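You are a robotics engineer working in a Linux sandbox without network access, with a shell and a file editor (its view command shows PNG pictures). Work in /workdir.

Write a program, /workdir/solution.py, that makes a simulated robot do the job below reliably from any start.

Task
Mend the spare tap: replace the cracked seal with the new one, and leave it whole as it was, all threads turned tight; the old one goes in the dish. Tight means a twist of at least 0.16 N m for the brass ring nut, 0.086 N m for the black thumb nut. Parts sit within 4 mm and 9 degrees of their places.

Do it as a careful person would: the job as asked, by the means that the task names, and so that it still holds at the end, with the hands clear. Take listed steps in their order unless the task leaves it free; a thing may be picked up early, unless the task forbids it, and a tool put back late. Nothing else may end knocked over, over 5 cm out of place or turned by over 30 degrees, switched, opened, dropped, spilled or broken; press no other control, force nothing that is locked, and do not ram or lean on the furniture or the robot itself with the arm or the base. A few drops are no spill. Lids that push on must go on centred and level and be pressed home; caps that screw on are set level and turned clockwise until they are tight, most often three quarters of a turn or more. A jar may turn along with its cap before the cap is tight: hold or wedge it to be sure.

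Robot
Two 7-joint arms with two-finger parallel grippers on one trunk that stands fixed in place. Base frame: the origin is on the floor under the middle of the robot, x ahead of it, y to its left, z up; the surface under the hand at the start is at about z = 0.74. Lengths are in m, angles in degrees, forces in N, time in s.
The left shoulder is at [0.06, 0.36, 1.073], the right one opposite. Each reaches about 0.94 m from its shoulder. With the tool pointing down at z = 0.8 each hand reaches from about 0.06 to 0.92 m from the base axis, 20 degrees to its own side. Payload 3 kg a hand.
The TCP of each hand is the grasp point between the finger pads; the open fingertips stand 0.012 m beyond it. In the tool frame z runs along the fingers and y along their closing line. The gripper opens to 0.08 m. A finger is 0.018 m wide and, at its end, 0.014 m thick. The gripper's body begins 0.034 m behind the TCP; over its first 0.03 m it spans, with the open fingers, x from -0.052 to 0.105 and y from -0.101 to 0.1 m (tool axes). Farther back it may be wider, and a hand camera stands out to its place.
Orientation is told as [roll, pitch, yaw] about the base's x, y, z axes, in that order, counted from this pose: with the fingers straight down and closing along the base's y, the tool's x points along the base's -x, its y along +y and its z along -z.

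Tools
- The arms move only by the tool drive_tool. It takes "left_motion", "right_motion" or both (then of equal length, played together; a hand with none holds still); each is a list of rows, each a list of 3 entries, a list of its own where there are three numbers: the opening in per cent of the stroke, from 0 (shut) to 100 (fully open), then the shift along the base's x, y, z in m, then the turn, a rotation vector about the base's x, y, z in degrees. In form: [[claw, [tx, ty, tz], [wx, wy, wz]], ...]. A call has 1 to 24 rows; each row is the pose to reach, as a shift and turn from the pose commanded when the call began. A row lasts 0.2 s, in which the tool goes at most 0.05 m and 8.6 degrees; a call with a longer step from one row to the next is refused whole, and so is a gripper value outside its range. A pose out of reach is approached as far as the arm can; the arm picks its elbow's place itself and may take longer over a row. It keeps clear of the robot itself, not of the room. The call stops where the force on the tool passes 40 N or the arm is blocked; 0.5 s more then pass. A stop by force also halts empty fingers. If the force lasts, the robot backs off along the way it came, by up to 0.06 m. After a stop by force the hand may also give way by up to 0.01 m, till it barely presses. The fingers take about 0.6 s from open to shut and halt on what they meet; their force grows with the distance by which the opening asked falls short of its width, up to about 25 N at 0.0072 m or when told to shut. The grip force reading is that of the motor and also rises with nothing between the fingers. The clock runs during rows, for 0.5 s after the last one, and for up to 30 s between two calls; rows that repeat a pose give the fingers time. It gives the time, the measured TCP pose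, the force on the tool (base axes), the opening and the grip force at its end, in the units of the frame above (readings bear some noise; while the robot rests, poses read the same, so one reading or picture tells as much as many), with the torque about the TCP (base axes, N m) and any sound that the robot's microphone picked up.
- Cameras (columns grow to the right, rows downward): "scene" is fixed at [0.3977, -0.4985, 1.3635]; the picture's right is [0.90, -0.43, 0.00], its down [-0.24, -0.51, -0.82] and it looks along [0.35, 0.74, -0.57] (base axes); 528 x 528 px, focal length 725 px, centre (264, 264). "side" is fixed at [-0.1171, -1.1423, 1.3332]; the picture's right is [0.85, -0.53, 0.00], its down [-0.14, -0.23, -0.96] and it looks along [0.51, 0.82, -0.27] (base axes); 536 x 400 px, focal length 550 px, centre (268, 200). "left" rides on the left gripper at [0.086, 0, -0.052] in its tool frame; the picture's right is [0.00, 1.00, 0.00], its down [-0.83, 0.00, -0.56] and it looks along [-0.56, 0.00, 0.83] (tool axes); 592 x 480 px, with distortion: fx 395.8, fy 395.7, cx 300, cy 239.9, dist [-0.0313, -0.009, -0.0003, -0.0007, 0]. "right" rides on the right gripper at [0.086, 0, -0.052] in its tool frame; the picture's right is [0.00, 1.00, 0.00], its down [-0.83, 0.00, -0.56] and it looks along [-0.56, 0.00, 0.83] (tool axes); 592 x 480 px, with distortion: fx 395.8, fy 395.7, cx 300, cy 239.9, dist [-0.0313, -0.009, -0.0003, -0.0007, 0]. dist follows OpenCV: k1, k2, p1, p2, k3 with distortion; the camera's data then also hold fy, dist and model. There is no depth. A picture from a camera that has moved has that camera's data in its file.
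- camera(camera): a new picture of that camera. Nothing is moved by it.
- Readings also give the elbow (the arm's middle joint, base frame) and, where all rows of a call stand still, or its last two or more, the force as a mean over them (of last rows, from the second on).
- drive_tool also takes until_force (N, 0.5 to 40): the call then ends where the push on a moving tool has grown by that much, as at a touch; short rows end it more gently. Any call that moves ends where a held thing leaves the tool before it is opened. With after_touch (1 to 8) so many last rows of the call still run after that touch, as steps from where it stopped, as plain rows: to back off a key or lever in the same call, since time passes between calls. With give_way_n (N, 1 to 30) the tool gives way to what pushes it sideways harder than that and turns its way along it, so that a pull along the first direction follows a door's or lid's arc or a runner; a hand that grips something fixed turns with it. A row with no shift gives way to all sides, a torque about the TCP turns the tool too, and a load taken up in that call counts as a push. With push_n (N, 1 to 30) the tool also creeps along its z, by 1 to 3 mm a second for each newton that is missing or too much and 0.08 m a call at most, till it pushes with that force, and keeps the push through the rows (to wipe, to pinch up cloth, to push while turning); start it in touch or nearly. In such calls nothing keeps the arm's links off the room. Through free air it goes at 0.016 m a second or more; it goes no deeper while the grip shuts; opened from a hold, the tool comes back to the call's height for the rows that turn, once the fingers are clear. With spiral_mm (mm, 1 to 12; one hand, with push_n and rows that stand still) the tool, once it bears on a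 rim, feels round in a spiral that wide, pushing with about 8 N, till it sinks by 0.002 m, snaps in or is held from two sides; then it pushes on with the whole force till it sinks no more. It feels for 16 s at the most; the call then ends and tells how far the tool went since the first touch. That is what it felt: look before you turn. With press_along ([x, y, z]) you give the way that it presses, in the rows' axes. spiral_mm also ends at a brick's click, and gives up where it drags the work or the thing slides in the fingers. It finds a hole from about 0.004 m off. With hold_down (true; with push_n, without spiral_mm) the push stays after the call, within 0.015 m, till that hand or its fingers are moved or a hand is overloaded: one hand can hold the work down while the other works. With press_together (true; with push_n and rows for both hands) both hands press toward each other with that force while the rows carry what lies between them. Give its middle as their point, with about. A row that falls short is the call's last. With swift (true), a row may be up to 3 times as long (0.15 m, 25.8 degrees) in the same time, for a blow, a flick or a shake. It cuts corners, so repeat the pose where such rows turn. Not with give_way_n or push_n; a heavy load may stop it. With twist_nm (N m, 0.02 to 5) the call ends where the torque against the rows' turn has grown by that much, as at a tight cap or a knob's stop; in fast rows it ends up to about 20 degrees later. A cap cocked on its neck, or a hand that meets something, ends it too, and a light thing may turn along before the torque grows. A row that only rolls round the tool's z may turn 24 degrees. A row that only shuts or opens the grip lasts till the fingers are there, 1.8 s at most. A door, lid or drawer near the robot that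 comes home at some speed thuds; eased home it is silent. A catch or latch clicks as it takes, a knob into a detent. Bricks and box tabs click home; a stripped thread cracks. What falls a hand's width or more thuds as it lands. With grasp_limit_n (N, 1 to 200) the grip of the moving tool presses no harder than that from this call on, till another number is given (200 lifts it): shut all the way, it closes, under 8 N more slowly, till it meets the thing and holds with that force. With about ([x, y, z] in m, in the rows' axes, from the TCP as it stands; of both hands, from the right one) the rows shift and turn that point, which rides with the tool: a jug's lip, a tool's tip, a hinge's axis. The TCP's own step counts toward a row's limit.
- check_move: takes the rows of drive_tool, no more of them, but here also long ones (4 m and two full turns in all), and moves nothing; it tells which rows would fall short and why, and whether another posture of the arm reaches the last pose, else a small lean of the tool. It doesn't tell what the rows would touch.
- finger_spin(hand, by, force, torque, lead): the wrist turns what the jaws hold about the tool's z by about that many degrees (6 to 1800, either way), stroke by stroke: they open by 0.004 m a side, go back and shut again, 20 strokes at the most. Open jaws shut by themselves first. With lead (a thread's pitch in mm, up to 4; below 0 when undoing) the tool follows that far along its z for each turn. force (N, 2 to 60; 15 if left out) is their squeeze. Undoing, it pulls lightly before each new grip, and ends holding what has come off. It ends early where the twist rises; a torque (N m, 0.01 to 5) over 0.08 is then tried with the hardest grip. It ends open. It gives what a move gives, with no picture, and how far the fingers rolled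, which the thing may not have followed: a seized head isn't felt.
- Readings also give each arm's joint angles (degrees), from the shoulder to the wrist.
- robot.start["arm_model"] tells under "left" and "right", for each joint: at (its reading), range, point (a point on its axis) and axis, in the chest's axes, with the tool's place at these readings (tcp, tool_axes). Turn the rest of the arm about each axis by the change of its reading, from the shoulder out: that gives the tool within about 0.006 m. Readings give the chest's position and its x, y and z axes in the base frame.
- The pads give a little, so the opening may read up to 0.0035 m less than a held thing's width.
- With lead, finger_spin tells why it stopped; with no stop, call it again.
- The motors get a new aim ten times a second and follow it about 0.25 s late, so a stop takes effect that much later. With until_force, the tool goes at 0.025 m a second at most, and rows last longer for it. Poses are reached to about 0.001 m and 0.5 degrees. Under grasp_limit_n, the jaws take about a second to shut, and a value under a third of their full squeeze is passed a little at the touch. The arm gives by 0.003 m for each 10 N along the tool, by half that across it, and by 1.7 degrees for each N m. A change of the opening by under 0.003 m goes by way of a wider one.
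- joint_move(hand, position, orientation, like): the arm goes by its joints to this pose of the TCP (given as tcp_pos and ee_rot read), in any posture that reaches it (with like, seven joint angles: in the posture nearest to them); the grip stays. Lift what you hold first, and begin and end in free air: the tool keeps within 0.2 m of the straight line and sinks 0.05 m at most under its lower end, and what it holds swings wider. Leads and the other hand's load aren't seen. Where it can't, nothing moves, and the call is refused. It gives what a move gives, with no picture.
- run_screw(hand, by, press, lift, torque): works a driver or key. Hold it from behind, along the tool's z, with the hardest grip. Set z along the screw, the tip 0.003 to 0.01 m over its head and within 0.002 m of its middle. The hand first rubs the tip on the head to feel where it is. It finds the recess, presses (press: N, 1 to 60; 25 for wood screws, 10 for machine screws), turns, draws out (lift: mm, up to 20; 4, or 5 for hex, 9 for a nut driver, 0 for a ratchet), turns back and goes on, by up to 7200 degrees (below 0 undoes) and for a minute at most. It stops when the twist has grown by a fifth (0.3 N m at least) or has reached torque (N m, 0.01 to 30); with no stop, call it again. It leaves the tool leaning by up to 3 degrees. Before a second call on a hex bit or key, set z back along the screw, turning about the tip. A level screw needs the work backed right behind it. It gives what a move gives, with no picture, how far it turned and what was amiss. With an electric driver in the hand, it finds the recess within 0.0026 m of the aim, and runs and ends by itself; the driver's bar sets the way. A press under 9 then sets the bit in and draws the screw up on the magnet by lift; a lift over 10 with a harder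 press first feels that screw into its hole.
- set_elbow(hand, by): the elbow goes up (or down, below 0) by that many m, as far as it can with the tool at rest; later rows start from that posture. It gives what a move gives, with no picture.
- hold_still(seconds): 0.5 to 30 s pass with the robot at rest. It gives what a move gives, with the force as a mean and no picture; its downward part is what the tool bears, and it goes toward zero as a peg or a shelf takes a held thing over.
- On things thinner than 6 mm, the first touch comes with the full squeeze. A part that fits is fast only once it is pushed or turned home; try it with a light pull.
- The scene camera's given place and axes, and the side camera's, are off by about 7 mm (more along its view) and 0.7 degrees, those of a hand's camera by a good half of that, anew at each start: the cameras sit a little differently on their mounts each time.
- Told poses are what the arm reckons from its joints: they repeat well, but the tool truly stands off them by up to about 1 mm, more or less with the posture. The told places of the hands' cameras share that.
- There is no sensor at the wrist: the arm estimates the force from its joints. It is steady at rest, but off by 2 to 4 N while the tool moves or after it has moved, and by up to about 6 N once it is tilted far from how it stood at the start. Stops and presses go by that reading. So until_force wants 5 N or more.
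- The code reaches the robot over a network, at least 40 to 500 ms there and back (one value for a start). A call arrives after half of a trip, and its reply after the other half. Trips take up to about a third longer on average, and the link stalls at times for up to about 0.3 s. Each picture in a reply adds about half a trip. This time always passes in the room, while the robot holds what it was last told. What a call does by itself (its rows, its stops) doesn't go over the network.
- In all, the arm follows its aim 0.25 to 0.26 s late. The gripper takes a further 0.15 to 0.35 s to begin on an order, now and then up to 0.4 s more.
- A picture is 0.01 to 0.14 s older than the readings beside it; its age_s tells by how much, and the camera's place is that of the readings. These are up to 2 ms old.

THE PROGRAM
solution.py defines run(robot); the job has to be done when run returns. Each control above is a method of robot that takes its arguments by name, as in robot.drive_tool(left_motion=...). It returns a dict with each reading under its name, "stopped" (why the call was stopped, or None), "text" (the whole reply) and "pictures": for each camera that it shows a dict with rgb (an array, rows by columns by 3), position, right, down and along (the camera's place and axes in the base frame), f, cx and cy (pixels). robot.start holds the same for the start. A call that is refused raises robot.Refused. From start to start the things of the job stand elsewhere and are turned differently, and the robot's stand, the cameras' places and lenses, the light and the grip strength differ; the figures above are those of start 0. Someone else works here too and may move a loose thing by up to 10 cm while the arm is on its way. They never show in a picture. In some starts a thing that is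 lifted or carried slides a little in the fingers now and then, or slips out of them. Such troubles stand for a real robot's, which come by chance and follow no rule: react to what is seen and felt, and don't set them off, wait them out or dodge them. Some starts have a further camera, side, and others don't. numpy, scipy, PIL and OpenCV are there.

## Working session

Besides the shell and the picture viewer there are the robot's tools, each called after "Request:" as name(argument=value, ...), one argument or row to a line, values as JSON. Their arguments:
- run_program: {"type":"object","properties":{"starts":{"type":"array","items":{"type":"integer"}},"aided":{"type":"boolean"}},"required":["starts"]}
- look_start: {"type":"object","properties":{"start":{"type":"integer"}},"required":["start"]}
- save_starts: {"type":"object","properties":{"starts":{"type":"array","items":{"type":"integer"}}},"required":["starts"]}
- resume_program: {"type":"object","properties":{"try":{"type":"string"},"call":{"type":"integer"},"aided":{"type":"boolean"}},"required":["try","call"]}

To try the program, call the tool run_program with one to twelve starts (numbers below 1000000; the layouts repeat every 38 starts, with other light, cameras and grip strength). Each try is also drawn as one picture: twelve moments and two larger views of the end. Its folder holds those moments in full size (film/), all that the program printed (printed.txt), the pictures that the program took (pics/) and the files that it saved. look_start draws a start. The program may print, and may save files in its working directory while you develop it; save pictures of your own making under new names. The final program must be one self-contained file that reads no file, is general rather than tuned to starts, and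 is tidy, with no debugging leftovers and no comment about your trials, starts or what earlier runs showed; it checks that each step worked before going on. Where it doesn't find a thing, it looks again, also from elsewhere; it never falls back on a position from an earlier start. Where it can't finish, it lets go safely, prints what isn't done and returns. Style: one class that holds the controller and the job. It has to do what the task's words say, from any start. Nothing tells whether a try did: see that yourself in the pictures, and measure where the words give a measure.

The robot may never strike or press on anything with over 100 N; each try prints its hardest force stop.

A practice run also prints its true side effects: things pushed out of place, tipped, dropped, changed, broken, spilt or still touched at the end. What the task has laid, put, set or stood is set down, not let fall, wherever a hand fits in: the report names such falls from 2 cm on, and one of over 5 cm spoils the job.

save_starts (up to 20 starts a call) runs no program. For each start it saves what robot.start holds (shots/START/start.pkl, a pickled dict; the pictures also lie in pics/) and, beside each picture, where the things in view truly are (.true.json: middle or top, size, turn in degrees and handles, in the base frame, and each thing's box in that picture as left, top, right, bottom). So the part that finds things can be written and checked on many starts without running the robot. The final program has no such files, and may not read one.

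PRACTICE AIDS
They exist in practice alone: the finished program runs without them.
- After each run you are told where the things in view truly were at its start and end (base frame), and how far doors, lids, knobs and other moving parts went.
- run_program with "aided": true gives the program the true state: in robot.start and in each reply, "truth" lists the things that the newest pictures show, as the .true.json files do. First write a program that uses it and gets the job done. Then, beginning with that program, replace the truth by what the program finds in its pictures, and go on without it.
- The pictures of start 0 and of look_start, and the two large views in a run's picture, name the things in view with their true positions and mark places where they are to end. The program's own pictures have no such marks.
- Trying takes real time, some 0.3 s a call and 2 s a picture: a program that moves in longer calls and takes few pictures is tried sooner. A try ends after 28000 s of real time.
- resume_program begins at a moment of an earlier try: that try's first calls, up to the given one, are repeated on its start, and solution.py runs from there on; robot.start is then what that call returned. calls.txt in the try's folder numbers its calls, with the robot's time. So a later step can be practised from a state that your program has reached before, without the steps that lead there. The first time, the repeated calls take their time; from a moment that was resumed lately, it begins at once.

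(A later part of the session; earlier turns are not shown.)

```bash
cd /workdir; cat > summ.py <<'E'
import json,glob,pickle,os
for s in range(38):
    T={}
    for f in glob.glob(f'shots/{s}/pics/*.true.json'):
        for t in json.load(open(f))['things']: T[t['name']]=t
    st=pickle.load(open(f'shots/{s}/start.pkl','rb'))
    def g(n):
        t=T.get(n)
        return '-' if t is None else f"{t.get('centre',t.get('top'))}{t['yaw']:.0f}"
    print(s, list(st['pictures'])[3:], 'nut',g('black thumb nut'),'h',g('chrome handle'),'sp',g('swivel spout'),'new',g('new seal'),'dish',g('dish'))
    print('     ', [ (n,t.get('centre')) for n,t in T.items() if n not in('black thumb nut','chrome handle','swivel spout','new seal','dish','dish inside','chrome dome','brass ring nut','cracked seal')])
st=pickle.load(open(f'shots/0/start.pkl','rb'))
for k,v in st.items():
    if k!='pictures': print(k,v)
print({k:v for k,v in st['pictures']['left'].items() if k!='rgb'})
E
python3 summ.py
```

```text
0 ['side'] nut [0.795, 0.115, 0.871]-90 h [0.761, 0.115, 0.858]-90 sp [0.759, 0.063, 0.814]-125 new [0.781, -0.02, 0.744]-22 dish [0.776, 0.256, 0.751]-88
      [('short siphon', [0.76, -0.17, 0.827]), ('air valve', [0.64, -0.19, 0.756]), ('wooden valve holder', [0.64, -0.19, 0.748]), ('wooden siphon holder', [0.76, -0.17, 0.77]), ('pump chamber', [0.725, -0.27, 0.764]), ('neck gasket', [0.635, -0.285, 0.747])]
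1 ['side'] nut [0.795, 0.115, 0.871]-90 h [0.761, 0.115, 0.858]-90 sp [0.759, 0.063, 0.814]-125 new [0.685, 0.039, 0.744]-109 dish [0.705, 0.261, 0.751]-68
      [('short siphon', [0.76, -0.17, 0.827]), ('air valve', [0.64, -0.19, 0.756]), ('wooden valve holder', [0.64, -0.19, 0.748]), ('pump chamber', [0.725, -0.27, 0.764]), ('neck gasket', [0.635, -0.285, 0.747]), ('wooden siphon holder', [0.76, -0.17, 0.77]), ('small pump flask', [0.76, -0.423, 0.817])]
2 ['side'] nut [0.795, 0.115, 0.871]-90 h [0.761, 0.115, 0.858]-90 sp [0.759, 0.063, 0.814]-125 new [0.693, 0.024, 0.744]-62 dish [0.705, 0.222, 0.751]-119
      [('short siphon', [0.76, -0.17, 0.827]), ('door lever', [0.489, 0.772, 1.021]), ('air valve', [0.64, -0.19, 0.756]), ('wooden valve holder', [0.64, -0.19, 0.748])]
3 ['side'] nut [0.795, 0.115, 0.871]-90 h [0.761, 0.115, 0.858]-90 sp [0.759, 0.063, 0.814]-125 new [0.716, -0.037, 0.744]103 dish [0.741, 0.275, 0.751]-109
      [('short siphon', [0.76, -0.17, 0.827]), ('air valve', [0.64, -0.19, 0.756]), ('wooden valve holder', [0.64, -0.19, 0.748]), ('neck gasket', [0.635, -0.285, 0.747]), ('pump chamber', [0.725, -0.27, 0.764]), ('wooden siphon holder', [0.76, -0.17, 0.77]), ('flask spout', [0.616, -0.405, 0.751])]
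4 ['side'] nut [0.795, 0.165, 0.871]-90 h [0.761, 0.165, 0.858]-90 sp [0.759, 0.113, 0.814]-125 new [0.677, 0.325, 0.744]15 dish [0.796, 0.308, 0.751]-88
      [('short siphon', [0.76, -0.12, 0.827]), ('air valve', [0.64, -0.14, 0.756]), ('door lever', [0.489, 0.822, 1.021]), ('wooden valve holder', [0.64, -0.14, 0.748]), ('neck gasket', [0.635, -0.235, 0.747]), ('pump chamber', [0.725, -0.22, 0.764]), ('wooden siphon holder', [0.76, -0.12, 0.77])]
5 ['side'] nut [0.795, 0.115, 0.871]-90 h [0.761, 0.115, 0.858]-90 sp [0.759, 0.063, 0.814]-125 new [0.656, 0.06, 0.744]85 dish -
      [('short siphon', [0.76, -0.17, 0.827]), ('air valve', [0.64, -0.19, 0.756]), ('pump chamber', [0.725, -0.27, 0.764]), ('door lever', [0.489, 0.772, 1.021]), ('wooden valve holder', [0.64, -0.19, 0.748]), ('neck gasket', [0.635, -0.285, 0.747]), ('small pump flask', [0.76, -0.423, 0.817]), ('wooden siphon holder', [0.76, -0.17, 0.77])]
6 ['side'] nut [0.795, 0.115, 0.871]-90 h [0.761, 0.115, 0.858]-90 sp [0.759, 0.063, 0.814]-125 new [0.672, 0.124, 0.744]2 dish [0.692, 0.254, 0.751]-74
      [('short siphon', [0.76, -0.17, 0.827]), ('air valve', [0.64, -0.19, 0.756]), ('door lever', [0.489, 0.772, 1.021]), ('wooden valve holder', [0.64, -0.19, 0.748]), ('neck gasket', [0.635, -0.285, 0.747])]
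7 ['side'] nut [0.795, 0.115, 0.871]-90 h [0.761, 0.115, 0.858]-90 sp [0.759, 0.063, 0.814]-125 new [0.75, -0.009, 0.744]17 dish -
      [('short siphon', [0.76, -0.17, 0.827]), ('air valve', [0.64, -0.19, 0.756]), ('wooden valve holder', [0.64, -0.19, 0.748]), ('neck gasket', [0.635, -0.285, 0.747]), ('pump chamber', [0.725, -0.27, 0.764]), ('wooden siphon holder', [0.76, -0.17, 0.77]), ('small pump flask', [0.76, -0.423, 0.817]), ('flask spout', [0.616, -0.405, 0.751])]
8 ['side'] nut [0.795, 0.115, 0.871]-90 h [0.761, 0.115, 0.858]-90 sp [0.759, 0.063, 0.814]-125 new [0.702, 0.018, 0.744]92 dish [0.738, 0.276, 0.751]-98
      [('short siphon', [0.76, -0.17, 0.827]), ('air valve', [0.64, -0.19, 0.756]), ('wooden valve holder', [0.64, -0.19, 0.748]), ('neck gasket', [0.635, -0.285, 0.747]), ('pump chamber', [0.725, -0.27, 0.764]), ('small pump flask', [0.76, -0.423, 0.817]), ('wooden siphon holder', [0.76, -0.17, 0.77])]
9 ['side'] nut [0.795, 0.115, 0.871]-90 h [0.761, 0.115, 0.858]-90 sp [0.759, 0.063, 0.814]-125 new [0.64, -0.044, 0.744]178 dish -
      [('short siphon', [0.76, -0.17, 0.827]), ('air valve', [0.64, -0.19, 0.756]), ('pump chamber', [0.725, -0.27, 0.764]), ('neck gasket', [0.635, -0.285, 0.747]), ('small pump flask', [0.76, -0.423, 0.817]), ('wooden valve holder', [0.64, -0.19, 0.748]), ('wooden siphon holder', [0.76, -0.17, 0.77]), ('flask leaflet', [0.957, -0.245, 0.883])]
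10 ['side'] nut [0.795, 0.115, 0.871]-90 h [0.761, 0.115, 0.858]-90 sp [0.759, 0.063, 0.814]-125 new [0.67, 0.089, 0.744]-116 dish [0.73, 0.264, 0.751]-108
      [('air valve', [0.64, -0.19, 0.756]), ('wooden valve holder', [0.64, -0.19, 0.748]), ('short siphon', [0.76, -0.17, 0.827])]
11 ['side'] nut [0.795, 0.115, 0.871]-90 h [0.761, 0.115, 0.858]-90 sp [0.759, 0.063, 0.814]-125 new [0.641, 0.006, 0.744]87 dish [0.664, 0.128, 0.751]163
      [('short siphon', [0.76, -0.17, 0.827]), ('air valve', [0.64, -0.19, 0.756]), ('wooden valve holder', [0.64, -0.19, 0.748]), ('wooden siphon holder', [0.76, -0.17, 0.77]), ('pump chamber', [0.725, -0.27, 0.764]), ('neck gasket', [0.635, -0.285, 0.747]), ('flask leaflet', [0.957, -0.245, 0.883])]
12 ['side'] nut [0.795, 0.215, 0.871]-90 h [0.761, 0.215, 0.858]-90 sp [0.759, 0.163, 0.814]-125 new [0.648, 0.192, 0.744]140 dish -
      [('short siphon', [0.76, -0.07, 0.827]), ('air valve', [0.64, -0.09, 0.756]), ('wooden valve holder', [0.64, -0.09, 0.748]), ('neck gasket', [0.635, -0.185, 0.747]), ('pump chamber', [0.725, -0.17, 0.764]), ('wooden siphon holder', [0.76, -0.07, 0.77])]
13 ['side'] nut [0.795, 0.115, 0.871]-90 h [0.761, 0.115, 0.858]-90 sp [0.759, 0.063, 0.814]-125 new [0.715, -0.054, 0.744]104 dish -
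      [('short siphon', [0.76, -0.17, 0.827]), ('air valve', [0.64, -0.19, 0.756]), ('wooden valve holder', [0.64, -0.19, 0.748]), ('neck gasket', [0.635, -0.285, 0.747]), ('pump chamber', [0.725, -0.27, 0.764])]
14 ['side'] nut [0.795, 0.115, 0.871]-90 h [0.761, 0.115, 0.858]-90 sp [0.759, 0.063, 0.814]-125 new [0.688, 0.029, 0.744]64 dish [0.76, 0.304, 0.751]-114
      [('short siphon', [0.76, -0.17, 0.827]), ('air valve', [0.64, -0.19, 0.756]), ('wooden valve holder', [0.64, -0.19, 0.748]), ('wooden siphon holder', [0.76, -0.17, 0.77]), ('pump chamber', [0.725, -0.27, 0.764]), ('neck gasket', [0.635, -0.285, 0.747]), ('flask leaflet', [0.957, -0.245, 0.883])]
15 ['side'] nut [0.795, 0.215, 0.871]-90 h [0.761, 0.215, 0.858]-90 sp [0.759, 0.163, 0.814]-125 new [0.704, 0.068, 0.744]55 dish [0.709, 0.371, 0.751]-126
      [('short siphon', [0.76, -0.07, 0.827]), ('air valve', [0.64, -0.09, 0.756]), ('wooden valve holder', [0.64, -0.09, 0.748]), ('neck gasket', [0.635, -0.185, 0.747]), ('pump chamber', [0.725, -0.17, 0.764]), ('wooden siphon holder', [0.76, -0.07, 0.77]), ('flask spout', [0.616, -0.305, 0.751])]
16 ['side'] nut [0.795, 0.115, 0.871]-90 h [0.761, 0.115, 0.858]-90 sp [0.759, 0.063, 0.814]-125 new [0.642, 0.155, 0.744]-34 dish [0.711, 0.292, 0.751]-72
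      [('short siphon', [0.76, -0.17, 0.827]), ('air valve', [0.64, -0.19, 0.756]), ('wooden valve holder', [0.64, -0.19, 0.748]), ('wooden siphon holder', [0.76, -0.17, 0.77]), ('pump chamber', [0.725, -0.27, 0.764]), ('neck gasket', [0.635, -0.285, 0.747]), ('flask leaflet', [0.957, -0.245, 0.883])]
17 ['side'] nut [0.795, 0.165, 0.871]-90 h [0.761, 0.165, 0.858]-90 sp [0.759, 0.113, 0.814]-125 new [0.699, 0.102, 0.744]-89 dish [0.679, 0.278, 0.751]23
      [('air valve', [0.64, -0.14, 0.756]), ('wooden valve holder', [0.64, -0.14, 0.748]), ('short siphon', [0.76, -0.12, 0.827]), ('neck gasket', [0.635, -0.235, 0.747])]
18 ['side'] nut [0.795, 0.165, 0.871]-90 h [0.761, 0.165, 0.858]-90 sp [0.759, 0.113, 0.814]-125 new [0.663, 0.008, 0.744]-149 dish -
      [('short siphon', [0.76, -0.12, 0.827]), ('air valve', [0.64, -0.14, 0.756]), ('pump chamber', [0.725, -0.22, 0.764]), ('small pump flask', [0.76, -0.374, 0.817]), ('neck gasket', [0.635, -0.235, 0.747]), ('wooden valve holder', [0.64, -0.14, 0.748]), ('wooden siphon holder', [0.76, -0.12, 0.77]), ('flask leaflet', [0.957, -0.195, 0.883])]
19 ['side'] nut [0.795, 0.115, 0.871]-90 h [0.761, 0.115, 0.858]-90 sp [0.759, 0.063, 0.814]-125 new [0.671, 0.068, 0.744]-119 dish [0.703, 0.275, 0.751]60
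      [('short siphon', [0.76, -0.17, 0.827]), ('air valve', [0.64, -0.19, 0.756]), ('door lever', [0.489, 0.772, 1.021]), ('wooden valve holder', [0.64, -0.19, 0.748]), ('neck gasket', [0.635, -0.285, 0.747])]
20 ['side'] nut [0.795, 0.165, 0.871]-90 h [0.761, 0.165, 0.858]-90 sp [0.759, 0.113, 0.814]-125 new [0.661, 0.22, 0.744]-159 dish -
      [('short siphon', [0.76, -0.12, 0.827]), ('air valve', [0.64, -0.14, 0.756]), ('wooden valve holder', [0.64, -0.14, 0.748]), ('wooden siphon holder', [0.76, -0.12, 0.77]), ('pump chamber', [0.725, -0.22, 0.764]), ('neck gasket', [0.635, -0.235, 0.747])]
21 ['side'] nut [0.795, 0.165, 0.871]-90 h [0.761, 0.165, 0.858]-90 sp [0.759, 0.113, 0.814]-125 new [0.657, -0.009, 0.744]147 dish [0.78, 0.31, 0.751]-89
      [('air valve', [0.64, -0.14, 0.756]), ('wooden valve holder', [0.64, -0.14, 0.748]), ('short siphon', [0.76, -0.12, 0.827]), ('neck gasket', [0.635, -0.235, 0.747])]
22 ['side'] nut [0.795, 0.115, 0.871]-90 h [0.761, 0.115, 0.858]-90 sp [0.759, 0.063, 0.814]-125 new [0.725, -0.034, 0.744]31 dish -
      [('short siphon', [0.76, -0.17, 0.827]), ('air valve', [0.64, -0.19, 0.756]), ('pump chamber', [0.725, -0.27, 0.764]), ('wooden valve holder', [0.64, -0.19, 0.748]), ('neck gasket', [0.635, -0.285, 0.747]), ('wooden siphon holder', [0.76, -0.17, 0.77]), ('small pump flask', [0.76, -0.423, 0.817]), ('flask leaflet', [0.957, -0.245, 0.883])]
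23 ['side'] nut [0.795, 0.115, 0.871]-90 h [0.761, 0.115, 0.858]-90 sp [0.759, 0.063, 0.814]-125 new [0.606, -0.002, 0.744]-41 dish [0.792, 0.273, 0.751]-91
      [('short siphon', [0.76, -0.17, 0.827]), ('air valve', [0.64, -0.19, 0.756]), ('wooden valve holder', [0.64, -0.19, 0.748]), ('wooden siphon holder', [0.76, -0.17, 0.77]), ('pump chamber', [0.725, -0.27, 0.764]), ('neck gasket', [0.635, -0.285, 0.747]), ('flask leaflet', [0.957, -0.245, 0.883])]
24 ['side'] nut [0.795, 0.115, 0.871]-90 h [0.761, 0.115, 0.858]-90 sp [0.759, 0.063, 0.814]-125 new [0.744, -0.083, 0.744]-39 dish -
      [('short siphon', [0.76, -0.17, 0.827]), ('air valve', [0.64, -0.19, 0.756]), ('neck gasket', [0.635, -0.285, 0.747]), ('wooden valve holder', [0.64, -0.19, 0.748]), ('pump chamber', [0.725, -0.27, 0.764]), ('small pump flask', [0.76, -0.424, 0.817]), ('flask spout', [0.616, -0.405, 0.751]), ('wooden siphon holder', [0.76, -0.17, 0.77])]
25 ['side'] nut [0.795, 0.115, 0.871]-90 h [0.761, 0.115, 0.858]-90 sp [0.759, 0.063, 0.814]-125 new [0.759, -0.05, 0.744]39 dish [0.686, 0.26, 0.751]19
      [('short siphon', [0.76, -0.17, 0.827]), ('air valve', [0.64, -0.19, 0.756]), ('wooden valve holder', [0.64, -0.19, 0.748]), ('pump chamber', [0.725, -0.27, 0.764]), ('neck gasket', [0.635, -0.285, 0.747]), ('wooden siphon holder', [0.76, -0.17, 0.77]), ('small pump flask', [0.76, -0.423, 0.817])]
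26 ['side'] nut [0.795, 0.115, 0.871]-90 h [0.761, 0.115, 0.858]-90 sp [0.759, 0.063, 0.814]-125 new [0.648, 0.015, 0.744]110 dish -
      [('short siphon', [0.76, -0.17, 0.827]), ('air valve', [0.64, -0.19, 0.756]), ('wooden valve holder', [0.64, -0.19, 0.748]), ('pump chamber', [0.725, -0.27, 0.764]), ('neck gasket', [0.635, -0.285, 0.747]), ('wooden siphon holder', [0.76, -0.17, 0.77]), ('small pump flask', [0.76, -0.424, 0.817]), ('flask spout', [0.616, -0.405, 0.751])]
27 ['side'] nut [0.795, 0.115, 0.871]-90 h [0.761, 0.115, 0.858]-90 sp [0.759, 0.063, 0.814]-125 new [0.668, 0.039, 0.744]91 dish -
      [('short siphon', [0.76, -0.17, 0.827]), ('air valve', [0.64, -0.19, 0.756]), ('wooden valve holder', [0.64, -0.19, 0.748]), ('pump chamber', [0.725, -0.27, 0.764]), ('neck gasket', [0.635, -0.285, 0.747]), ('wooden siphon holder', [0.76, -0.17, 0.77]), ('small pump flask', [0.76, -0.423, 0.817]), ('flask leaflet', [0.957, -0.245, 0.883])]
28 ['side'] nut [0.795, 0.115, 0.871]-90 h [0.761, 0.115, 0.858]-90 sp [0.759, 0.063, 0.814]-125 new [0.699, 0.073, 0.744]106 dish -
      [('short siphon', [0.76, -0.17, 0.827]), ('air valve', [0.64, -0.19, 0.756]), ('wooden valve holder', [0.64, -0.19, 0.748]), ('pump chamber', [0.725, -0.27, 0.764]), ('wooden siphon holder', [0.76, -0.17, 0.77]), ('neck gasket', [0.635, -0.285, 0.747]), ('small pump flask', [0.76, -0.423, 0.817]), ('flask spout', [0.616, -0.405, 0.751])]
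29 ['side'] nut [0.795, 0.115, 0.871]-90 h [0.761, 0.115, 0.858]-90 sp [0.759, 0.063, 0.814]-125 new [0.675, 0.149, 0.744]85 dish -
      [('air valve', [0.64, -0.19, 0.756]), ('short siphon', [0.76, -0.17, 0.827])]
30 ['side'] nut [0.795, 0.165, 0.871]-90 h [0.761, 0.165, 0.858]-90 sp [0.759, 0.113, 0.814]-125 new [0.623, 0.156, 0.744]33 dish -
      [('short siphon', [0.76, -0.12, 0.827]), ('air valve', [0.64, -0.14, 0.756]), ('wooden valve holder', [0.64, -0.14, 0.748]), ('wooden siphon holder', [0.76, -0.12, 0.77]), ('neck gasket', [0.635, -0.235, 0.747]), ('pump chamber', [0.725, -0.22, 0.764]), ('door lever', [0.489, 0.822, 1.021])]
31 ['side'] nut [0.795, 0.115, 0.871]-90 h [0.761, 0.115, 0.858]-90 sp [0.759, 0.063, 0.814]-125 new [0.676, 0.159, 0.744]-115 dish [0.65, 0.008, 0.751]-74
      [('short siphon', [0.76, -0.17, 0.827]), ('air valve', [0.64, -0.19, 0.756]), ('wooden siphon holder', [0.76, -0.17, 0.77]), ('pump chamber', [0.725, -0.27, 0.764]), ('wooden valve holder', [0.64, -0.19, 0.748]), ('neck gasket', [0.635, -0.285, 0.747]), ('flask leaflet', [0.957, -0.245, 0.883])]
32 ['side'] nut [0.795, 0.115, 0.871]-90 h [0.761, 0.115, 0.858]-90 sp [0.759, 0.063, 0.814]-125 new [0.63, 0.007, 0.744]24 dish -
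      [('short siphon', [0.76, -0.17, 0.827]), ('air valve', [0.64, -0.19, 0.756]), ('wooden valve holder', [0.64, -0.19, 0.748]), ('neck gasket', [0.635, -0.285, 0.747]), ('wooden siphon holder', [0.76, -0.17, 0.77]), ('pump chamber', [0.725, -0.27, 0.764]), ('door lever', [0.489, 0.772, 1.021]), ('flask spout', [0.616, -0.405, 0.751])]
33 ['side'] nut [0.795, 0.115, 0.871]-90 h [0.761, 0.115, 0.858]-90 sp [0.759, 0.063, 0.814]-125 new [0.661, 0.064, 0.744]-135 dish [0.682, 0.193, 0.751]-115
      [('short siphon', [0.76, -0.17, 0.827]), ('air valve', [0.64, -0.19, 0.756]), ('wooden valve holder', [0.64, -0.19, 0.748]), ('door lever', [0.489, 0.772, 1.021]), ('wooden siphon holder', [0.76, -0.17, 0.77]), ('pump chamber', [0.725, -0.27, 0.764]), ('neck gasket', [0.635, -0.285, 0.747])]
34 ['side'] nut [0.795, 0.115, 0.871]-90 h [0.761, 0.115, 0.858]-90 sp [0.759, 0.063, 0.814]-125 new [0.734, -0.046, 0.744]-87 dish -
      [('short siphon', [0.76, -0.17, 0.827]), ('air valve', [0.64, -0.19, 0.756]), ('wooden valve holder', [0.64, -0.19, 0.748]), ('wooden siphon holder', [0.76, -0.17, 0.77]), ('neck gasket', [0.635, -0.285, 0.747]), ('pump chamber', [0.725, -0.27, 0.764]), ('door lever', [0.489, 0.772, 1.021])]
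35 ['side'] nut [0.795, 0.115, 0.871]-90 h [0.761, 0.115, 0.858]-90 sp [0.759, 0.063, 0.814]-125 new [0.647, -0.066, 0.744]-63 dish [0.715, 0.303, 0.751]-113
      [('air valve', [0.64, -0.19, 0.756]), ('wooden valve holder', [0.64, -0.19, 0.748]), ('short siphon', [0.76, -0.17, 0.827]), ('neck gasket', [0.635, -0.285, 0.747])]
36 ['side'] nut [0.845, 0.215, 0.871]-90 h [0.811, 0.215, 0.858]-90 sp [0.809, 0.163, 0.814]-125 new [0.676, 0.146, 0.744]136 dish -
      [('short siphon', [0.81, -0.07, 0.827]), ('air valve', [0.69, -0.09, 0.756]), ('wooden valve holder', [0.69, -0.09, 0.748]), ('neck gasket', [0.685, -0.185, 0.747]), ('pump chamber', [0.775, -0.17, 0.764]), ('wooden siphon holder', [0.81, -0.07, 0.77]), ('flask spout', [0.666, -0.305, 0.751]), ('small pump flask', [0.81, -0.324, 0.817])]
37 ['side'] nut [0.795, 0.115, 0.871]-90 h [0.761, 0.115, 0.858]-90 sp [0.759, 0.063, 0.814]-125 new [0.682, -0.033, 0.744]84 dish -
      [('short siphon', [0.76, -0.17, 0.827]), ('air valve', [0.64, -0.19, 0.756]), ('wooden valve holder', [0.64, -0.19, 0.748]), ('neck gasket', [0.635, -0.285, 0.747]), ('pump chamber', [0.725, -0.27, 0.764]), ('wooden siphon holder', [0.76, -0.17, 0.77]), ('flask spout', [0.616, -0.405, 0.751]), ('small pump flask', [0.76, -0.424, 0.817])]
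stopped None
text time: 0.0
left_tcp_pos: [0.5147, 0.2997, 1.0813]
left_ee_rot: [0.0, 0.0, 0.0]
left_contact_force: [0.0, 0.0, 0.0]
left_wrist_torque: [0.0, 0.0, 0.0]
left_grip_width: 0.08
left_gripper_force: 0.0
left_joint angles: [2.7, -15.7, 4.6, 134.3, 1.5, 61.5, 6.4]
left_elbow: [0.053, 0.354, 1.3991]
right_tcp_pos: [0.5975, -0.1289, 1.1393]
right_ee_rot: [0.0, 0.0, 0.0]
right_contact_force: [0.0, 0.0, 0.0]
right_wrist_torque: [0.0, 0.0, 0.0]
right_grip_width: 0.08
right_gripper_force: 0.0
right_joint angles: [18.5, 4.3, 5.0, 103.0, -0.4, 72.7, 23.5]
right_elbow: [0.1582, -0.32, 1.3819]
chest position: [-0.0, 0.0001, 1.0729]
chest axes: [[1.0, 0.0, 0.0], [0.0, 1.0, 0.0], [0.0, 0.0, 1.0]]
time 0.0
left_tcp_pos [0.5147, 0.2997, 1.0813]
left_ee_rot [0.0, 0.0, 0.0]
left_contact_force [0.0, 0.0, 0.0]
left_wrist_torque [0.0, 0.0, 0.0]
left_grip_width 0.08
left_gripper_force 0.0
left_joint angles [2.7, -15.7, 4.6, 134.3, 1.5, 61.5, 6.4]
left_elbow [0.053, 0.354, 1.3991]
right_tcp_pos [0.5975, -0.1289, 1.1393]
right_ee_rot [0.0, 0.0, 0.0]
right_contact_force [0.0, 0.0, 0.0]
right_wrist_torque [0.0, 0.0, 0.0]
right_grip_width 0.08
right_gripper_force 0.0
right_joint angles [18.5, 4.3, 5.0, 103.0, -0.4, 72.7, 23.5]
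right_elbow [0.1582, -0.32, 1.3819]
chest position [-0.0, 0.0001, 1.0729]
chest axes [[1.0, 0.0, 0.0], [0.0, 1.0, 0.0], [0.0, 0.0, 1.0]]
arm_model {'left': {'at': [2.66, -15.74, 4.61, 134.26, 1.48, 61.45, 6.44], 'range': [[-164.0, 164.0], [-99.0, 99.0], [-164.0, 164.0], [6.0, 174.0], [-164.0, 164.0], [-33.0, 179.0], [-209.0, 119.0]], 'point': [[0.06, 0.36, 0.0], [0.06, 0.36, 0.0], [-0.0256, 0.364, 0.3041], [0.0531, 0.3537, 0.3265], [0.4272, 0.3095, 0.2153], [0.4272, 0.3095, 0.2153], [0.5146, 0.2997, 0.1083]], 'axis': [[0.0, 0.0, -1.0], [0.0464, 0.9989, 0.0], [0.271, -0.0126, -0.9625], [0.1235, 0.9921, 0.0218], [-0.8728, 0.0982, 0.4781], [0.1113, 0.9938, -0.0008], [0.0003, 0.0008, 1.0]], 'slides': [False, False, False, False, False, False, False], 'tcp': [0.5146, 0.2996, 0.0083], 'tool_axes': [[-1.0, -0.0008, 0.0003], [-0.0008, 1.0, -0.0008], [-0.0003, -0.0008, -1.0]]}, 'right': {'at': [18.45, 4.29, 4.98, 103.05, -0.39, 72.68, 23.54], 'range': [[-164.0, 164.0], [-99.0, 99.0], [-164.0, 164.0], [6.0, 174.0], [-164.0, 164.0], [-33.0, 179.0], [-209.0, 119.0]], 'point': [[0.06, -0.36, 0.0], [0.06, -0.36, 0.0], [0.0824, -0.3525, 0.3151], [0.1579, -0.3198, 0.309], [0.5167, -0.1641, 0.2734], [0.5167, -0.1641, 0.2734], [0.5974, -0.129, 0.1664]], 'axis': [[0.0, 0.0, 1.0], [-0.3165, 0.9486, 0.0], [0.0709, 0.0237, 0.9972], [-0.3974, 0.9176, 0.0065], [0.8752, 0.3812, -0.2977], [-0.3993, 0.9168, 0.0], [0.0, 0.0, -1.0]], 'slides': [False, False, False, False, False, False, False], 'tcp': [0.5974, -0.129, 0.0664], 'tool_axes': [[-1.0, 0.0002, 0.0], [0.0002, 1.0, 0.0], [0.0, 0.0, -1.0]]}}
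{'position': array([0.4281, 0.3002, 1.1334]), 'right': array([-3.e-04,  1.e+00, -5.e-04]), 'down': array([8.268e-01, 5.000e-04, 5.624e-01]), 'along': array([ 5.624e-01, -3.000e-04, -8.268e-01]), 'f': 395.8, 'cx': 300.0, 'cy': 239.9, 'fy': 395.7, 'dist': array([-0.0313, -0.009 , -0.0003, -0.0007,  0.    ]), 'model': 'radial', 'age_s': 0.021}
```

```bash
cd /workdir; mkdir -p v; cat > mont.py <<'E'
import sys,cv2,numpy as np
def mont(files,out,cols=3,scale=1.0,crop=None):
    ims=[cv2.imread(f) if isinstance(f,str) else f for f in files]
    if crop: ims=[i[crop[1]:crop[3],crop[0]:crop[2]] for i in ims]
    ims=[cv2.resize(i,None,fx=scale,fy=scale,interpolation=cv2.INTER_CUBIC if scale>1 else cv2.INTER_AREA) for i in ims]
    h=max(i.shape[0] for i in ims); w=max(i.shape[1] for i in ims)
    rows=(len(ims)+cols-1)//cols
    M=np.zeros((rows*h,cols*w,3),np.uint8)
    for k,i in enumerate(ims): M[k//cols*h:k//cols*h+i.shape[0],k%cols*w:k%cols*w+i.shape[1]]=i
    cv2.imwrite(out,M)
if __name__=='__main__':
    import argparse
    p=argparse.ArgumentParser();p.add_argument('out');p.add_argument('files',nargs='+');p.add_argument('-c',type=int,default=3);p.add_argument('-s',type=float,default=1);p.add_argument('--crop',type=int,nargs=4)
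    a=p.parse_args();mont(a.files,a.out,a.c,a.s,a.crop)
E
python3 mont.py v/a.png shots/{1,4,5,9,11,12,31,36,33}/pics/000_left.png -c 3; python3 mont.py v/b.png shots/{1,4,5,9,11,12,31,36,33}/pics/000_scene.png -c 3;  python3 mont.py v/c.png shots/{1,4,5,9,11,12,31,36,33}/pics/000_side.png -c 3
```

```text
(no output)
```

View /workdir/v/a.png

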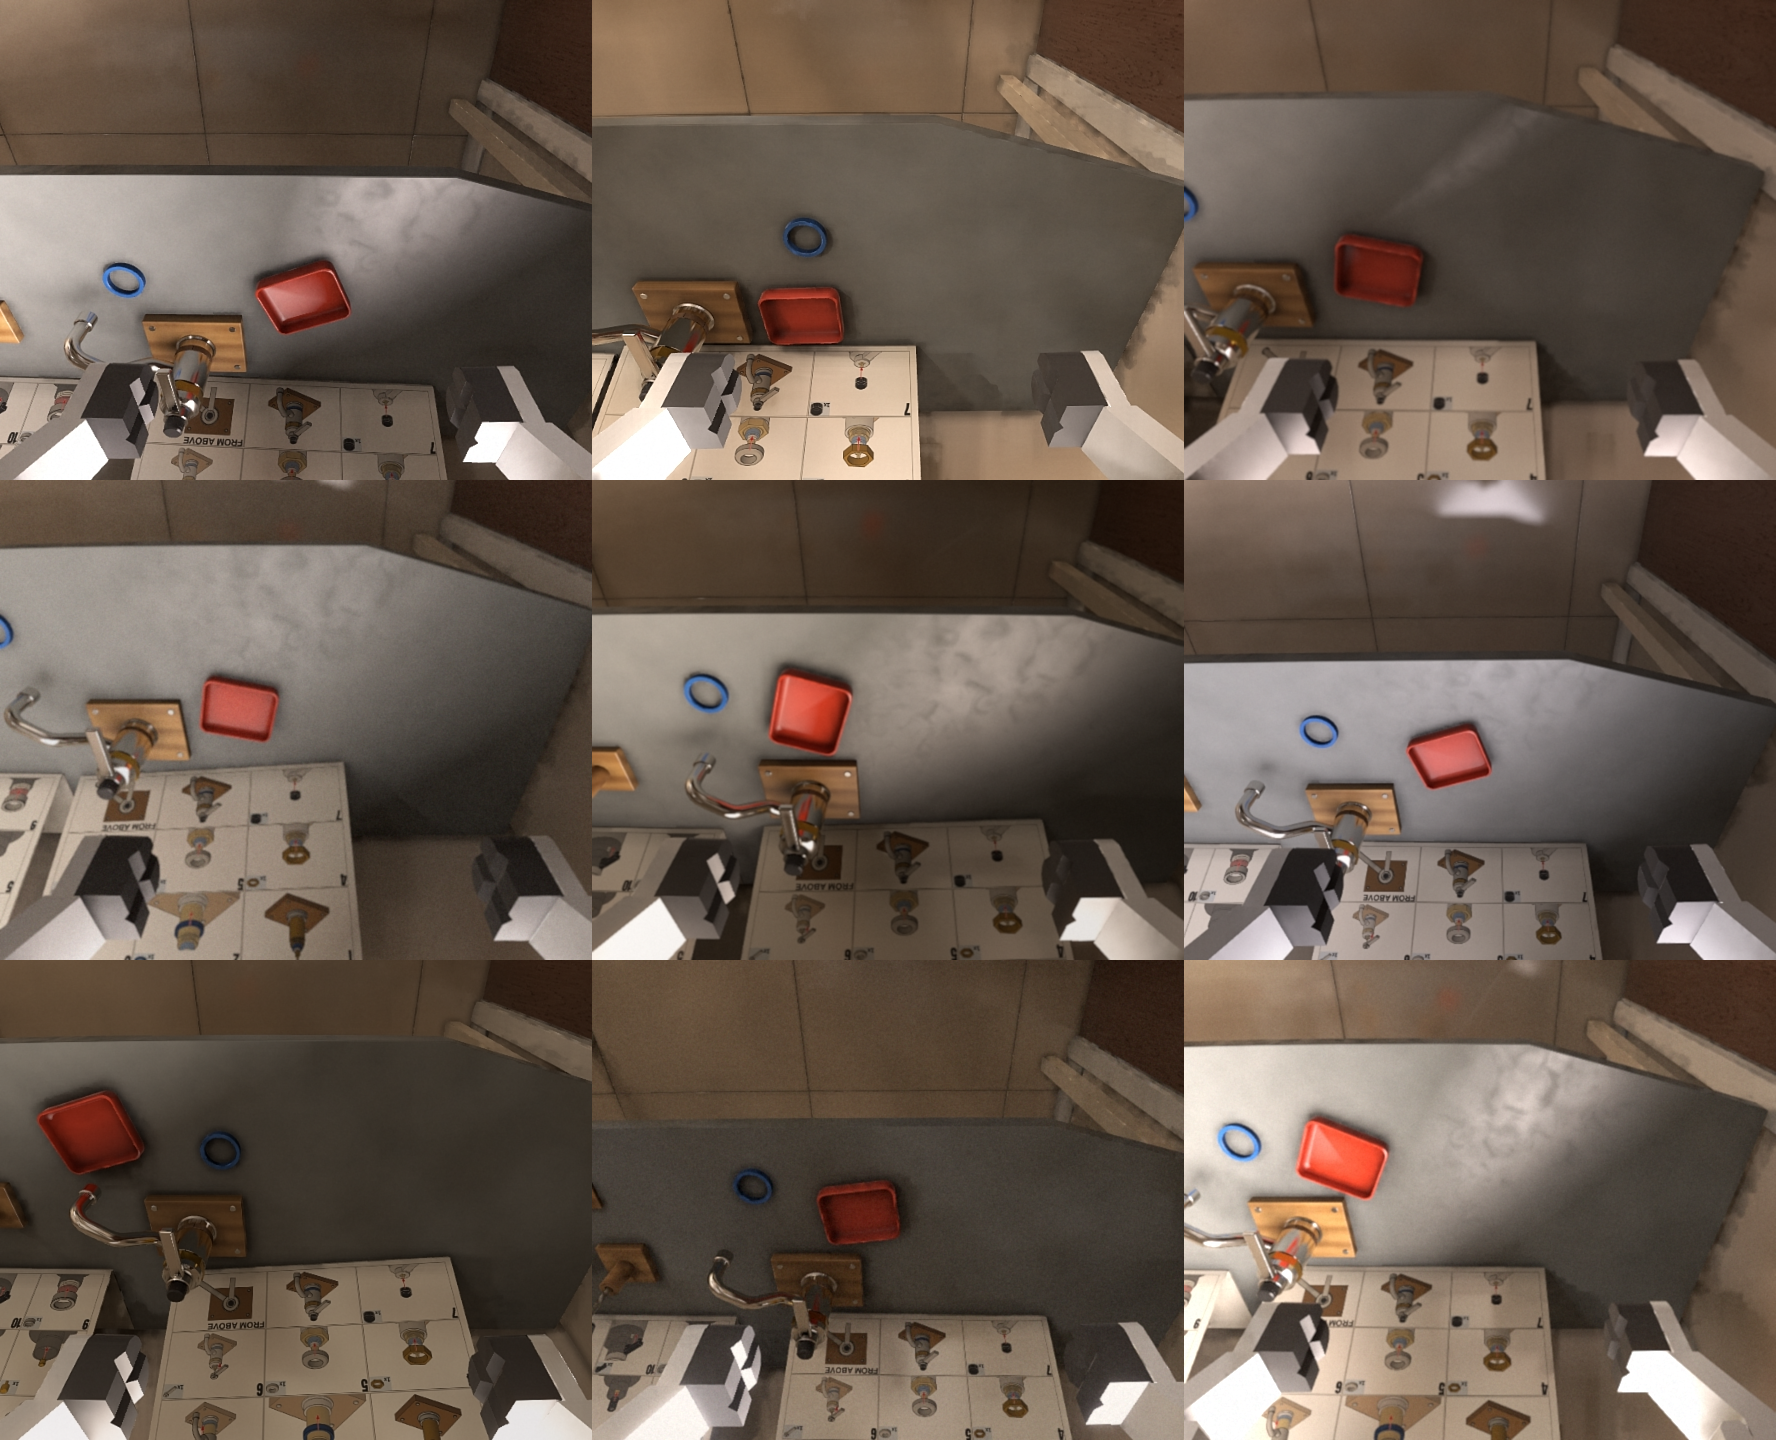

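View /workdir/v/b.png

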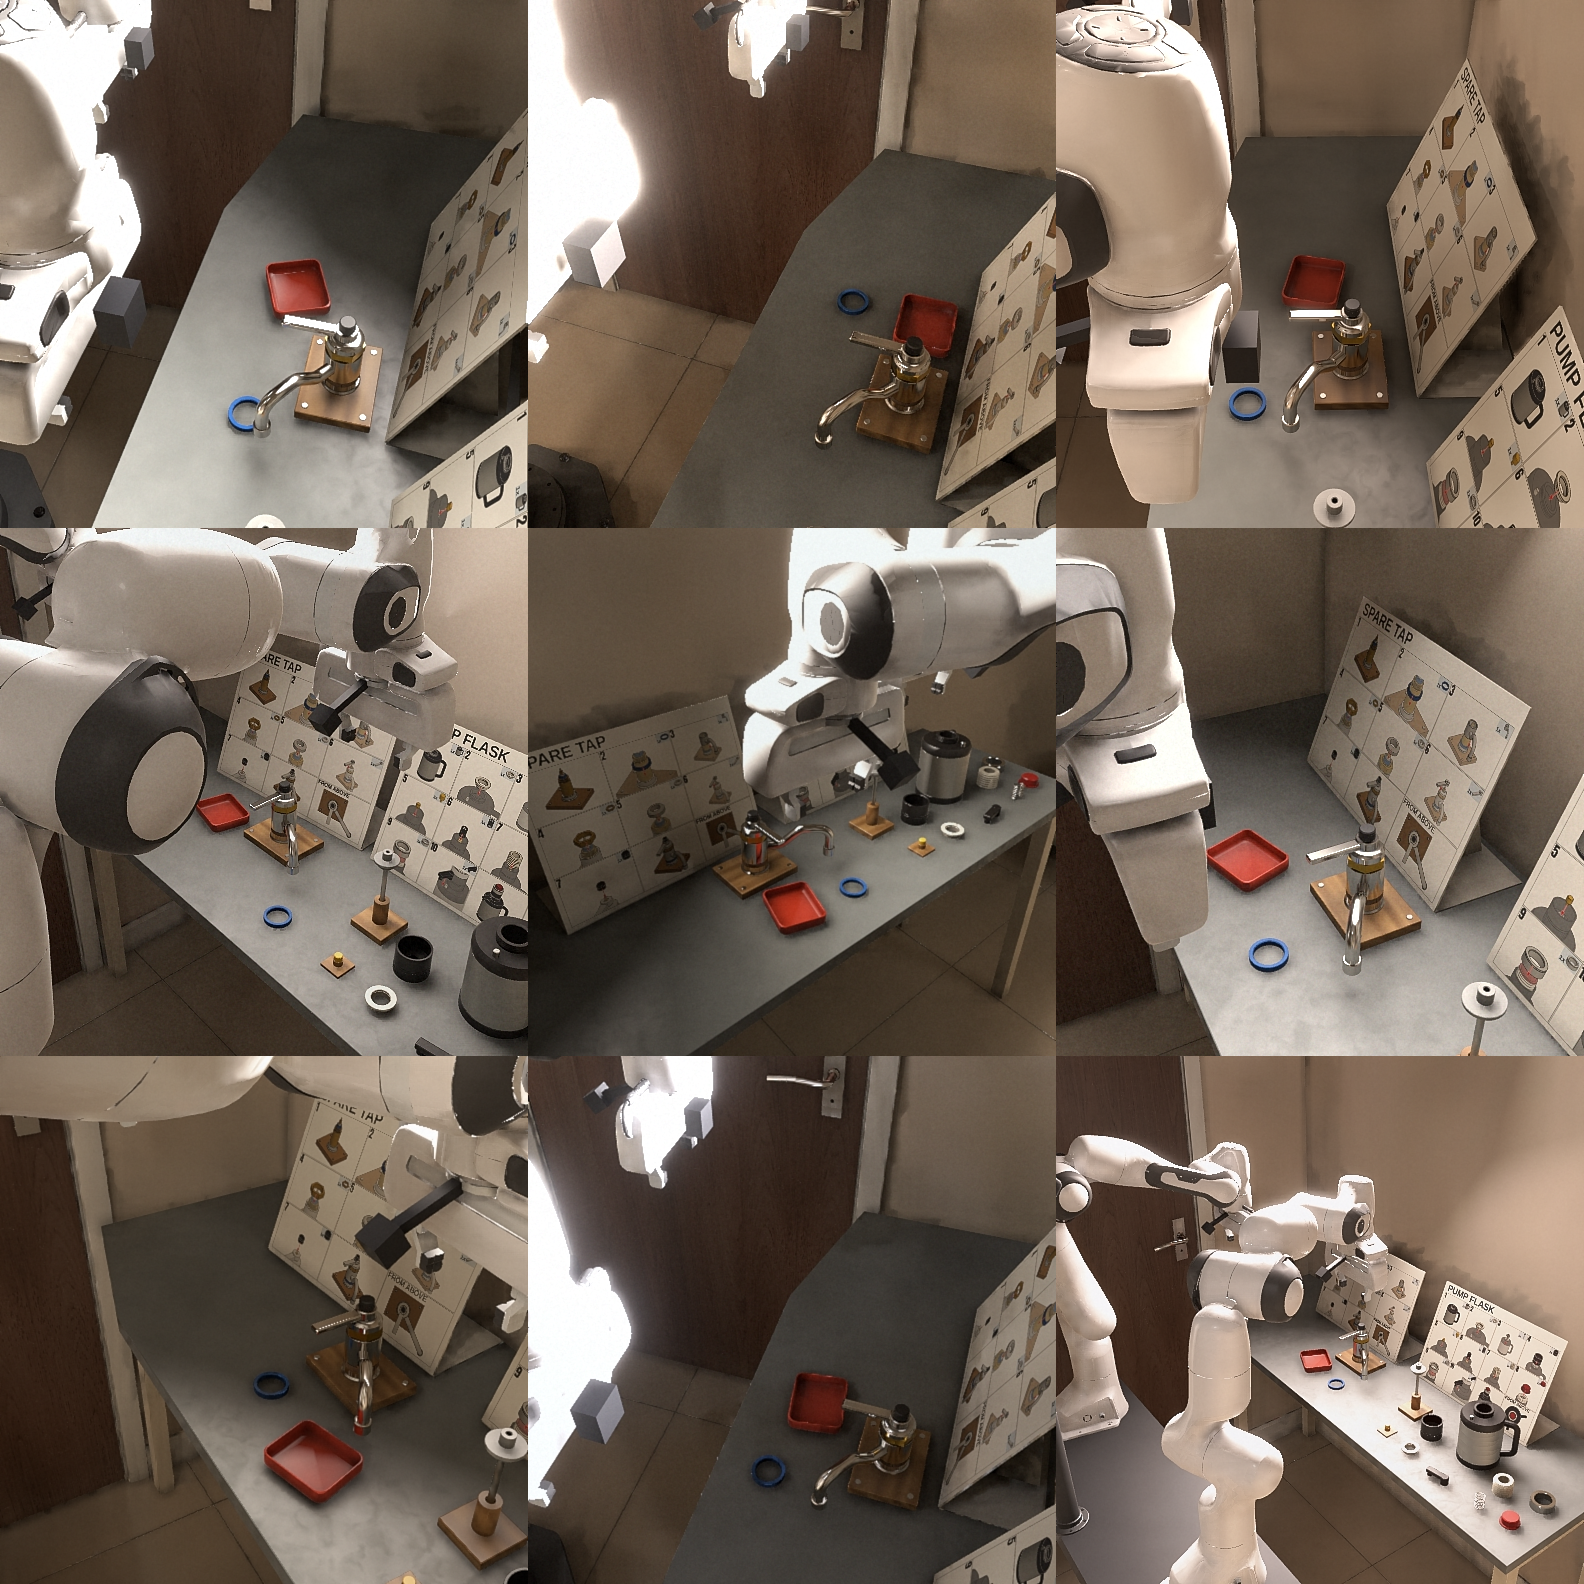

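```bash
cd /workdir; cat > base.py <<'E'
import numpy as np, cv2, pickle
from scipy.spatial.transform import Rotation as Rot
DOWN = np.diag([-1.0, 1.0, -1.0])
def ori(yaw=0.0, pitch=0.0, roll=0.0):
    return Rot.from_euler('xyz', [roll, pitch, yaw], degrees=True).as_matrix()
class B:
    def __init__(s, robot):
        s.r = robot; s.last = robot.start; s.n = 0
        s.claw = {h: min(100, s.last[h+'_grip_width']/0.08*100) for h in ('left','right')}
    def pos(s, h='left'): return np.array(s.last[h+'_tcp_pos'], float)
    def rot(s, h='left'): return Rot.from_euler('xyz', s.last[h+'_ee_rot'], degrees=True).as_matrix()
    def log(s, tag, h='left'):
        l = s.last
        print(f"[{l['time']:.1f}] {tag}: p={l[h+'_tcp_pos']} r={l[h+'_ee_rot']} F={l[h+'_contact_force']} T={l[h+'_wrist_torque']} w={l[h+'_grip_width']} gf={l[h+'_gripper_force']} q={l[h+'_joint angles']} stop={l['stopped']}")
    def move(s, p, R=None, h='left', claw=None, step=0.04, astep=8.0, hold=0, **kw):
        p0, R0 = s.pos(h), s.rot(h)
        if R is None: R = R0
        d = np.array(p, float) - p0
        w = Rot.from_matrix(R @ R0.T).as_rotvec(degrees=True)
        n = max(1, int(np.ceil(max(np.linalg.norm(d)/step, np.linalg.norm(w)/astep))))
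        if claw is not None: s.claw[h] = claw
        while n > 0:
            k = min(n, 24-hold)
            dd, ww = d/n, w/n
            rows = [[s.claw[h], (dd*(i+1)).tolist(), (ww*(i+1)).tolist()] for i in range(k)]
            if k == n: rows += [rows[-1]]*hold
            s.last = s.r.drive_tool(**{h+'_motion': rows}, **kw)
            d, w, n = d-dd*k, w-ww*k, n-k
            if s.last['stopped']: break
        s.log('move', h)
        return s.last
    def snap(s, cam='left', name=None):
        r = s.r.camera(camera=cam)
        p = r['pictures'][cam]
        s.n += 1
        pickle.dump({'pic': p, 'state': {k: v for k, v in s.last.items() if k != 'pictures'}, 'truth': r.get('truth')}, open(f"{name or s.n}_{cam}.pkl", 'wb'))
        return p
E
cat > e1.py <<'E'
def run(robot):
    b = B(robot)
    b.move([0.5,-0.35,1.1], h='right')
    print(b.last['text']); print(b.last.keys(), b.last['pictures'].keys())
    for p, R in [([0.72,0.15,1.03], ori(0,-30)), ([0.80,0.13,1.02], ori(0,-25)),([0.80,0.21,1.02], ori(0,-25)),([0.80,0.25,0.95], ori(0,-25)),([0.79,0.25,0.88], ori(0,-20)),([0.80,0.21,1.0], ori(0,0)), ([0.83,0.115,0.97], ori(0,0)), ([0.795,0.115,0.92], ori(0,0)),([0.72,0.115,0.96], ori(0,-30)), ([0.68,0.115,0.88], ori(0,-45))]:
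        b.move(p, R); b.snap()
    print(robot.camera(camera='left')['text'])
E
cat base.py e1.py > solution.py
```

```text
(no output)
```

Request:
run_program(
  starts=[1],
  aided=true,
)

```text
start 1: the program ran to its end; ended at 20 s after 22 calls; force stops 0; side effects: none; picture: runs/004_start1/film.png
truly, at the start (base frame, m): new seal middle [0.685, 0.039, 0.744], turned -109.0 degrees; swivel spout middle [0.759, 0.063, 0.814], turned -125.0 degrees; chrome handle middle [0.761, 0.115, 0.858], turned -90.0 degrees; brass ring nut middle [0.795, 0.115, 0.832], turned -90.0 degrees; chrome dome middle [0.795, 0.115, 0.845], turned -90.0 degrees; black thumb nut middle [0.795, 0.115, 0.871], turned -90.0 degrees; cracked seal middle [0.795, 0.115, 0.775], turned -90.0 degrees; dish inside top [0.705, 0.261, 0.744], turned -68.0 degrees; short siphon middle [0.76, -0.17, 0.827], turned -90.0 degrees; air valve middle [0.64, -0.19, 0.756], turned -90.0 degrees; wooden valve holder middle [0.64, -0.19, 0.748], turned -90.0 degrees; pump chamber middle [0.725, -0.27, 0.764], turned -90.0 degrees; neck gasket middle [0.635, -0.285, 0.747], turned -90.0 degrees; wooden siphon holder middle [0.76, -0.17, 0.77], turned -90.0 degrees; dish middle [0.705, 0.261, 0.751], turned -68.0 degrees; small pump flask middle [0.76, -0.423, 0.817], turned -90.0 degrees
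truly, at the end (base frame, m): new seal middle [0.685, 0.039, 0.744], turned -109.0 degrees; swivel spout middle [0.759, 0.063, 0.814], turned -125.0 degrees; chrome handle middle [0.761, 0.115, 0.858], turned -90.0 degrees; brass ring nut middle [0.795, 0.115, 0.832], turned -90.0 degrees; chrome dome middle [0.795, 0.115, 0.845], turned -90.0 degrees; black thumb nut middle [0.795, 0.115, 0.871], turned -90.0 degrees; cracked seal middle [0.795, 0.115, 0.775], turned -90.0 degrees; dish inside top [0.705, 0.261, 0.744], turned -68.0 degrees; dish middle [0.705, 0.261, 0.751], turned -68.0 degrees; tap leaflet middle [0.95, 0.245, 0.883], turned -93.0 degrees; short siphon middle [0.76, -0.17, 0.827], turned -90.0 degrees; wooden siphon holder middle [0.76, -0.17, 0.77], turned -90.0 degrees; air valve middle [0.64, -0.19, 0.756], turned -90.0 degrees; wooden valve holder middle [0.64, -0.19, 0.748], turned -90.0 degrees; flask spout middle [0.616, -0.405, 0.751], turned -170.0 degrees; neck gasket middle [0.635, -0.285, 0.747], turned -90.0 degrees
dth: 0.0801
right_gripper_force: 0.2
right_joint angles: [6.2, -19.8, -4.4, 135.3, -1.7, 64.4, 2.8]
right_elbow: [0.0311, -0.3702, 1.3979]
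right joints allow a turn about the tool's z of: [120.0, -260.0]
chest position: [-0.0, 0.0001, 1.0728]
chest axes: [[1.0, 0.0, 0.0001], [0.0, 1.0, 0.0], [-0.0001, 0.0, 1.0]]
dict_keys(['stopped', 'text', 'time', 'left_tcp_pos', 'left_ee_rot', 'left_contact_force', 'left_wrist_torque', 'left_grip_width', 'left_gripper_force', 'left_joint angles', 'left_elbow', 'right_tcp_pos', 'right_ee_rot', 'right_contact_force', 'right_wrist_torque', 'right_grip_width', 'right_gripper_force', 'right_joint angles', 'right_elbow', "right joints allow a turn about the tool's z of", 'chest position', 'chest axes', 'truth', 'pictures']) dict_keys([])
[4.8] move: p=[0.7197, 0.1496, 1.0309] r=[-0.1, -29.7, 0.2] F=[-1.2, 0.0, 2.4] T=[-0.02, -0.05, 0.16] w=0.0801 gf=0.1 q=[11.2, 16.8, 6.9, 111.9, -25.6, 24.9, 38.3] stop=None
[6.3] move: p=[0.8001, 0.1299, 1.0187] r=[0.2, -25.3, 0.0] F=[0.1, -0.5, 1.4] T=[-0.04, 0.02, 0.1] w=0.0801 gf=0.1 q=[11.0, 32.6, 8.8, 87.8, -20.5, 37.1, 31.3] stop=None
[8.0] move: p=[0.7998, 0.211, 1.0204] r=[-0.1, -25.1, -0.1] F=[0.9, 0.1, 1.4] T=[0.21, 0.08, 0.06] w=0.0801 gf=0.0 q=[3.5, 28.6, 9.6, 94.6, -16.7, 33.4, 22.9] stop=None
[9.5] move: p=[0.8001, 0.2498, 0.9507] r=[-0.1, -25.2, -0.1] F=[-0.8, 0.4, 2.4] T=[-0.07, -0.26, -0.16] w=0.0801 gf=0.0 q=[1.1, 33.0, 8.1, 98.6, -17.5, 24.5, 21.2] stop=None
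[10.8] move: p=[0.7898, 0.2496, 0.8792] r=[0.0, -20.0, 0.0] F=[-0.7, 0.4, 2.4] T=[0.03, -0.13, 0.14] w=0.0801 gf=0.1 q=[1.6, 39.2, 7.6, 97.4, -17.1, 24.6, 21.0] stop=None
[12.7] move: p=[0.7999, 0.2096, 0.9998] r=[0.2, 0.1, -0.2] F=[-0.1, 0.4, 0.7] T=[0.03, -0.06, 0.19] w=0.0801 gf=0.1 q=[3.8, 43.9, 12.4, 64.4, -9.2, 72.7, 15.4] stop=None
[14.4] move: p=[0.8247, 0.1294, 0.9744] r=[0.0, 0.0, 0.0] F=[0.8, 0.5, 2.0] T=[0.08, 0.19, 0.14] w=0.0801 gf=0.0 q=[14.4, 69.4, 10.3, 22.1, -9.7, 88.8, 18.3] stop=None
[16.1] move: p=[0.7944, 0.1157, 0.9208] r=[0.1, -0.1, 0.1] F=[1.9, 0.3, 2.3] T=[0.3, -0.2, 0.06] w=0.0801 gf=0.0 q=[13.2, 52.5, 8.7, 60.7, -7.6, 67.3, 21.6] stop=None
[17.9] move: p=[0.7202, 0.1145, 0.9597] r=[-0.2, -30.0, -0.1] F=[0.8, -1.4, 3.0] T=[0.06, 0.17, 0.06] w=0.0801 gf=0.1 q=[23.5, 25.0, -4.0, 110.8, -27.5, 17.7, 44.4] stop=None
[19.7] move: p=[0.6802, 0.1152, 0.8802] r=[0.1, -45.0, 0.0] F=[0.3, 1.2, 1.8] T=[-0.02, -0.18, -0.23] w=0.0801 gf=0.0 q=[69.1, 47.6, -57.3, 119.0, -48.7, -17.3, 89.5] stop=None
taken
```

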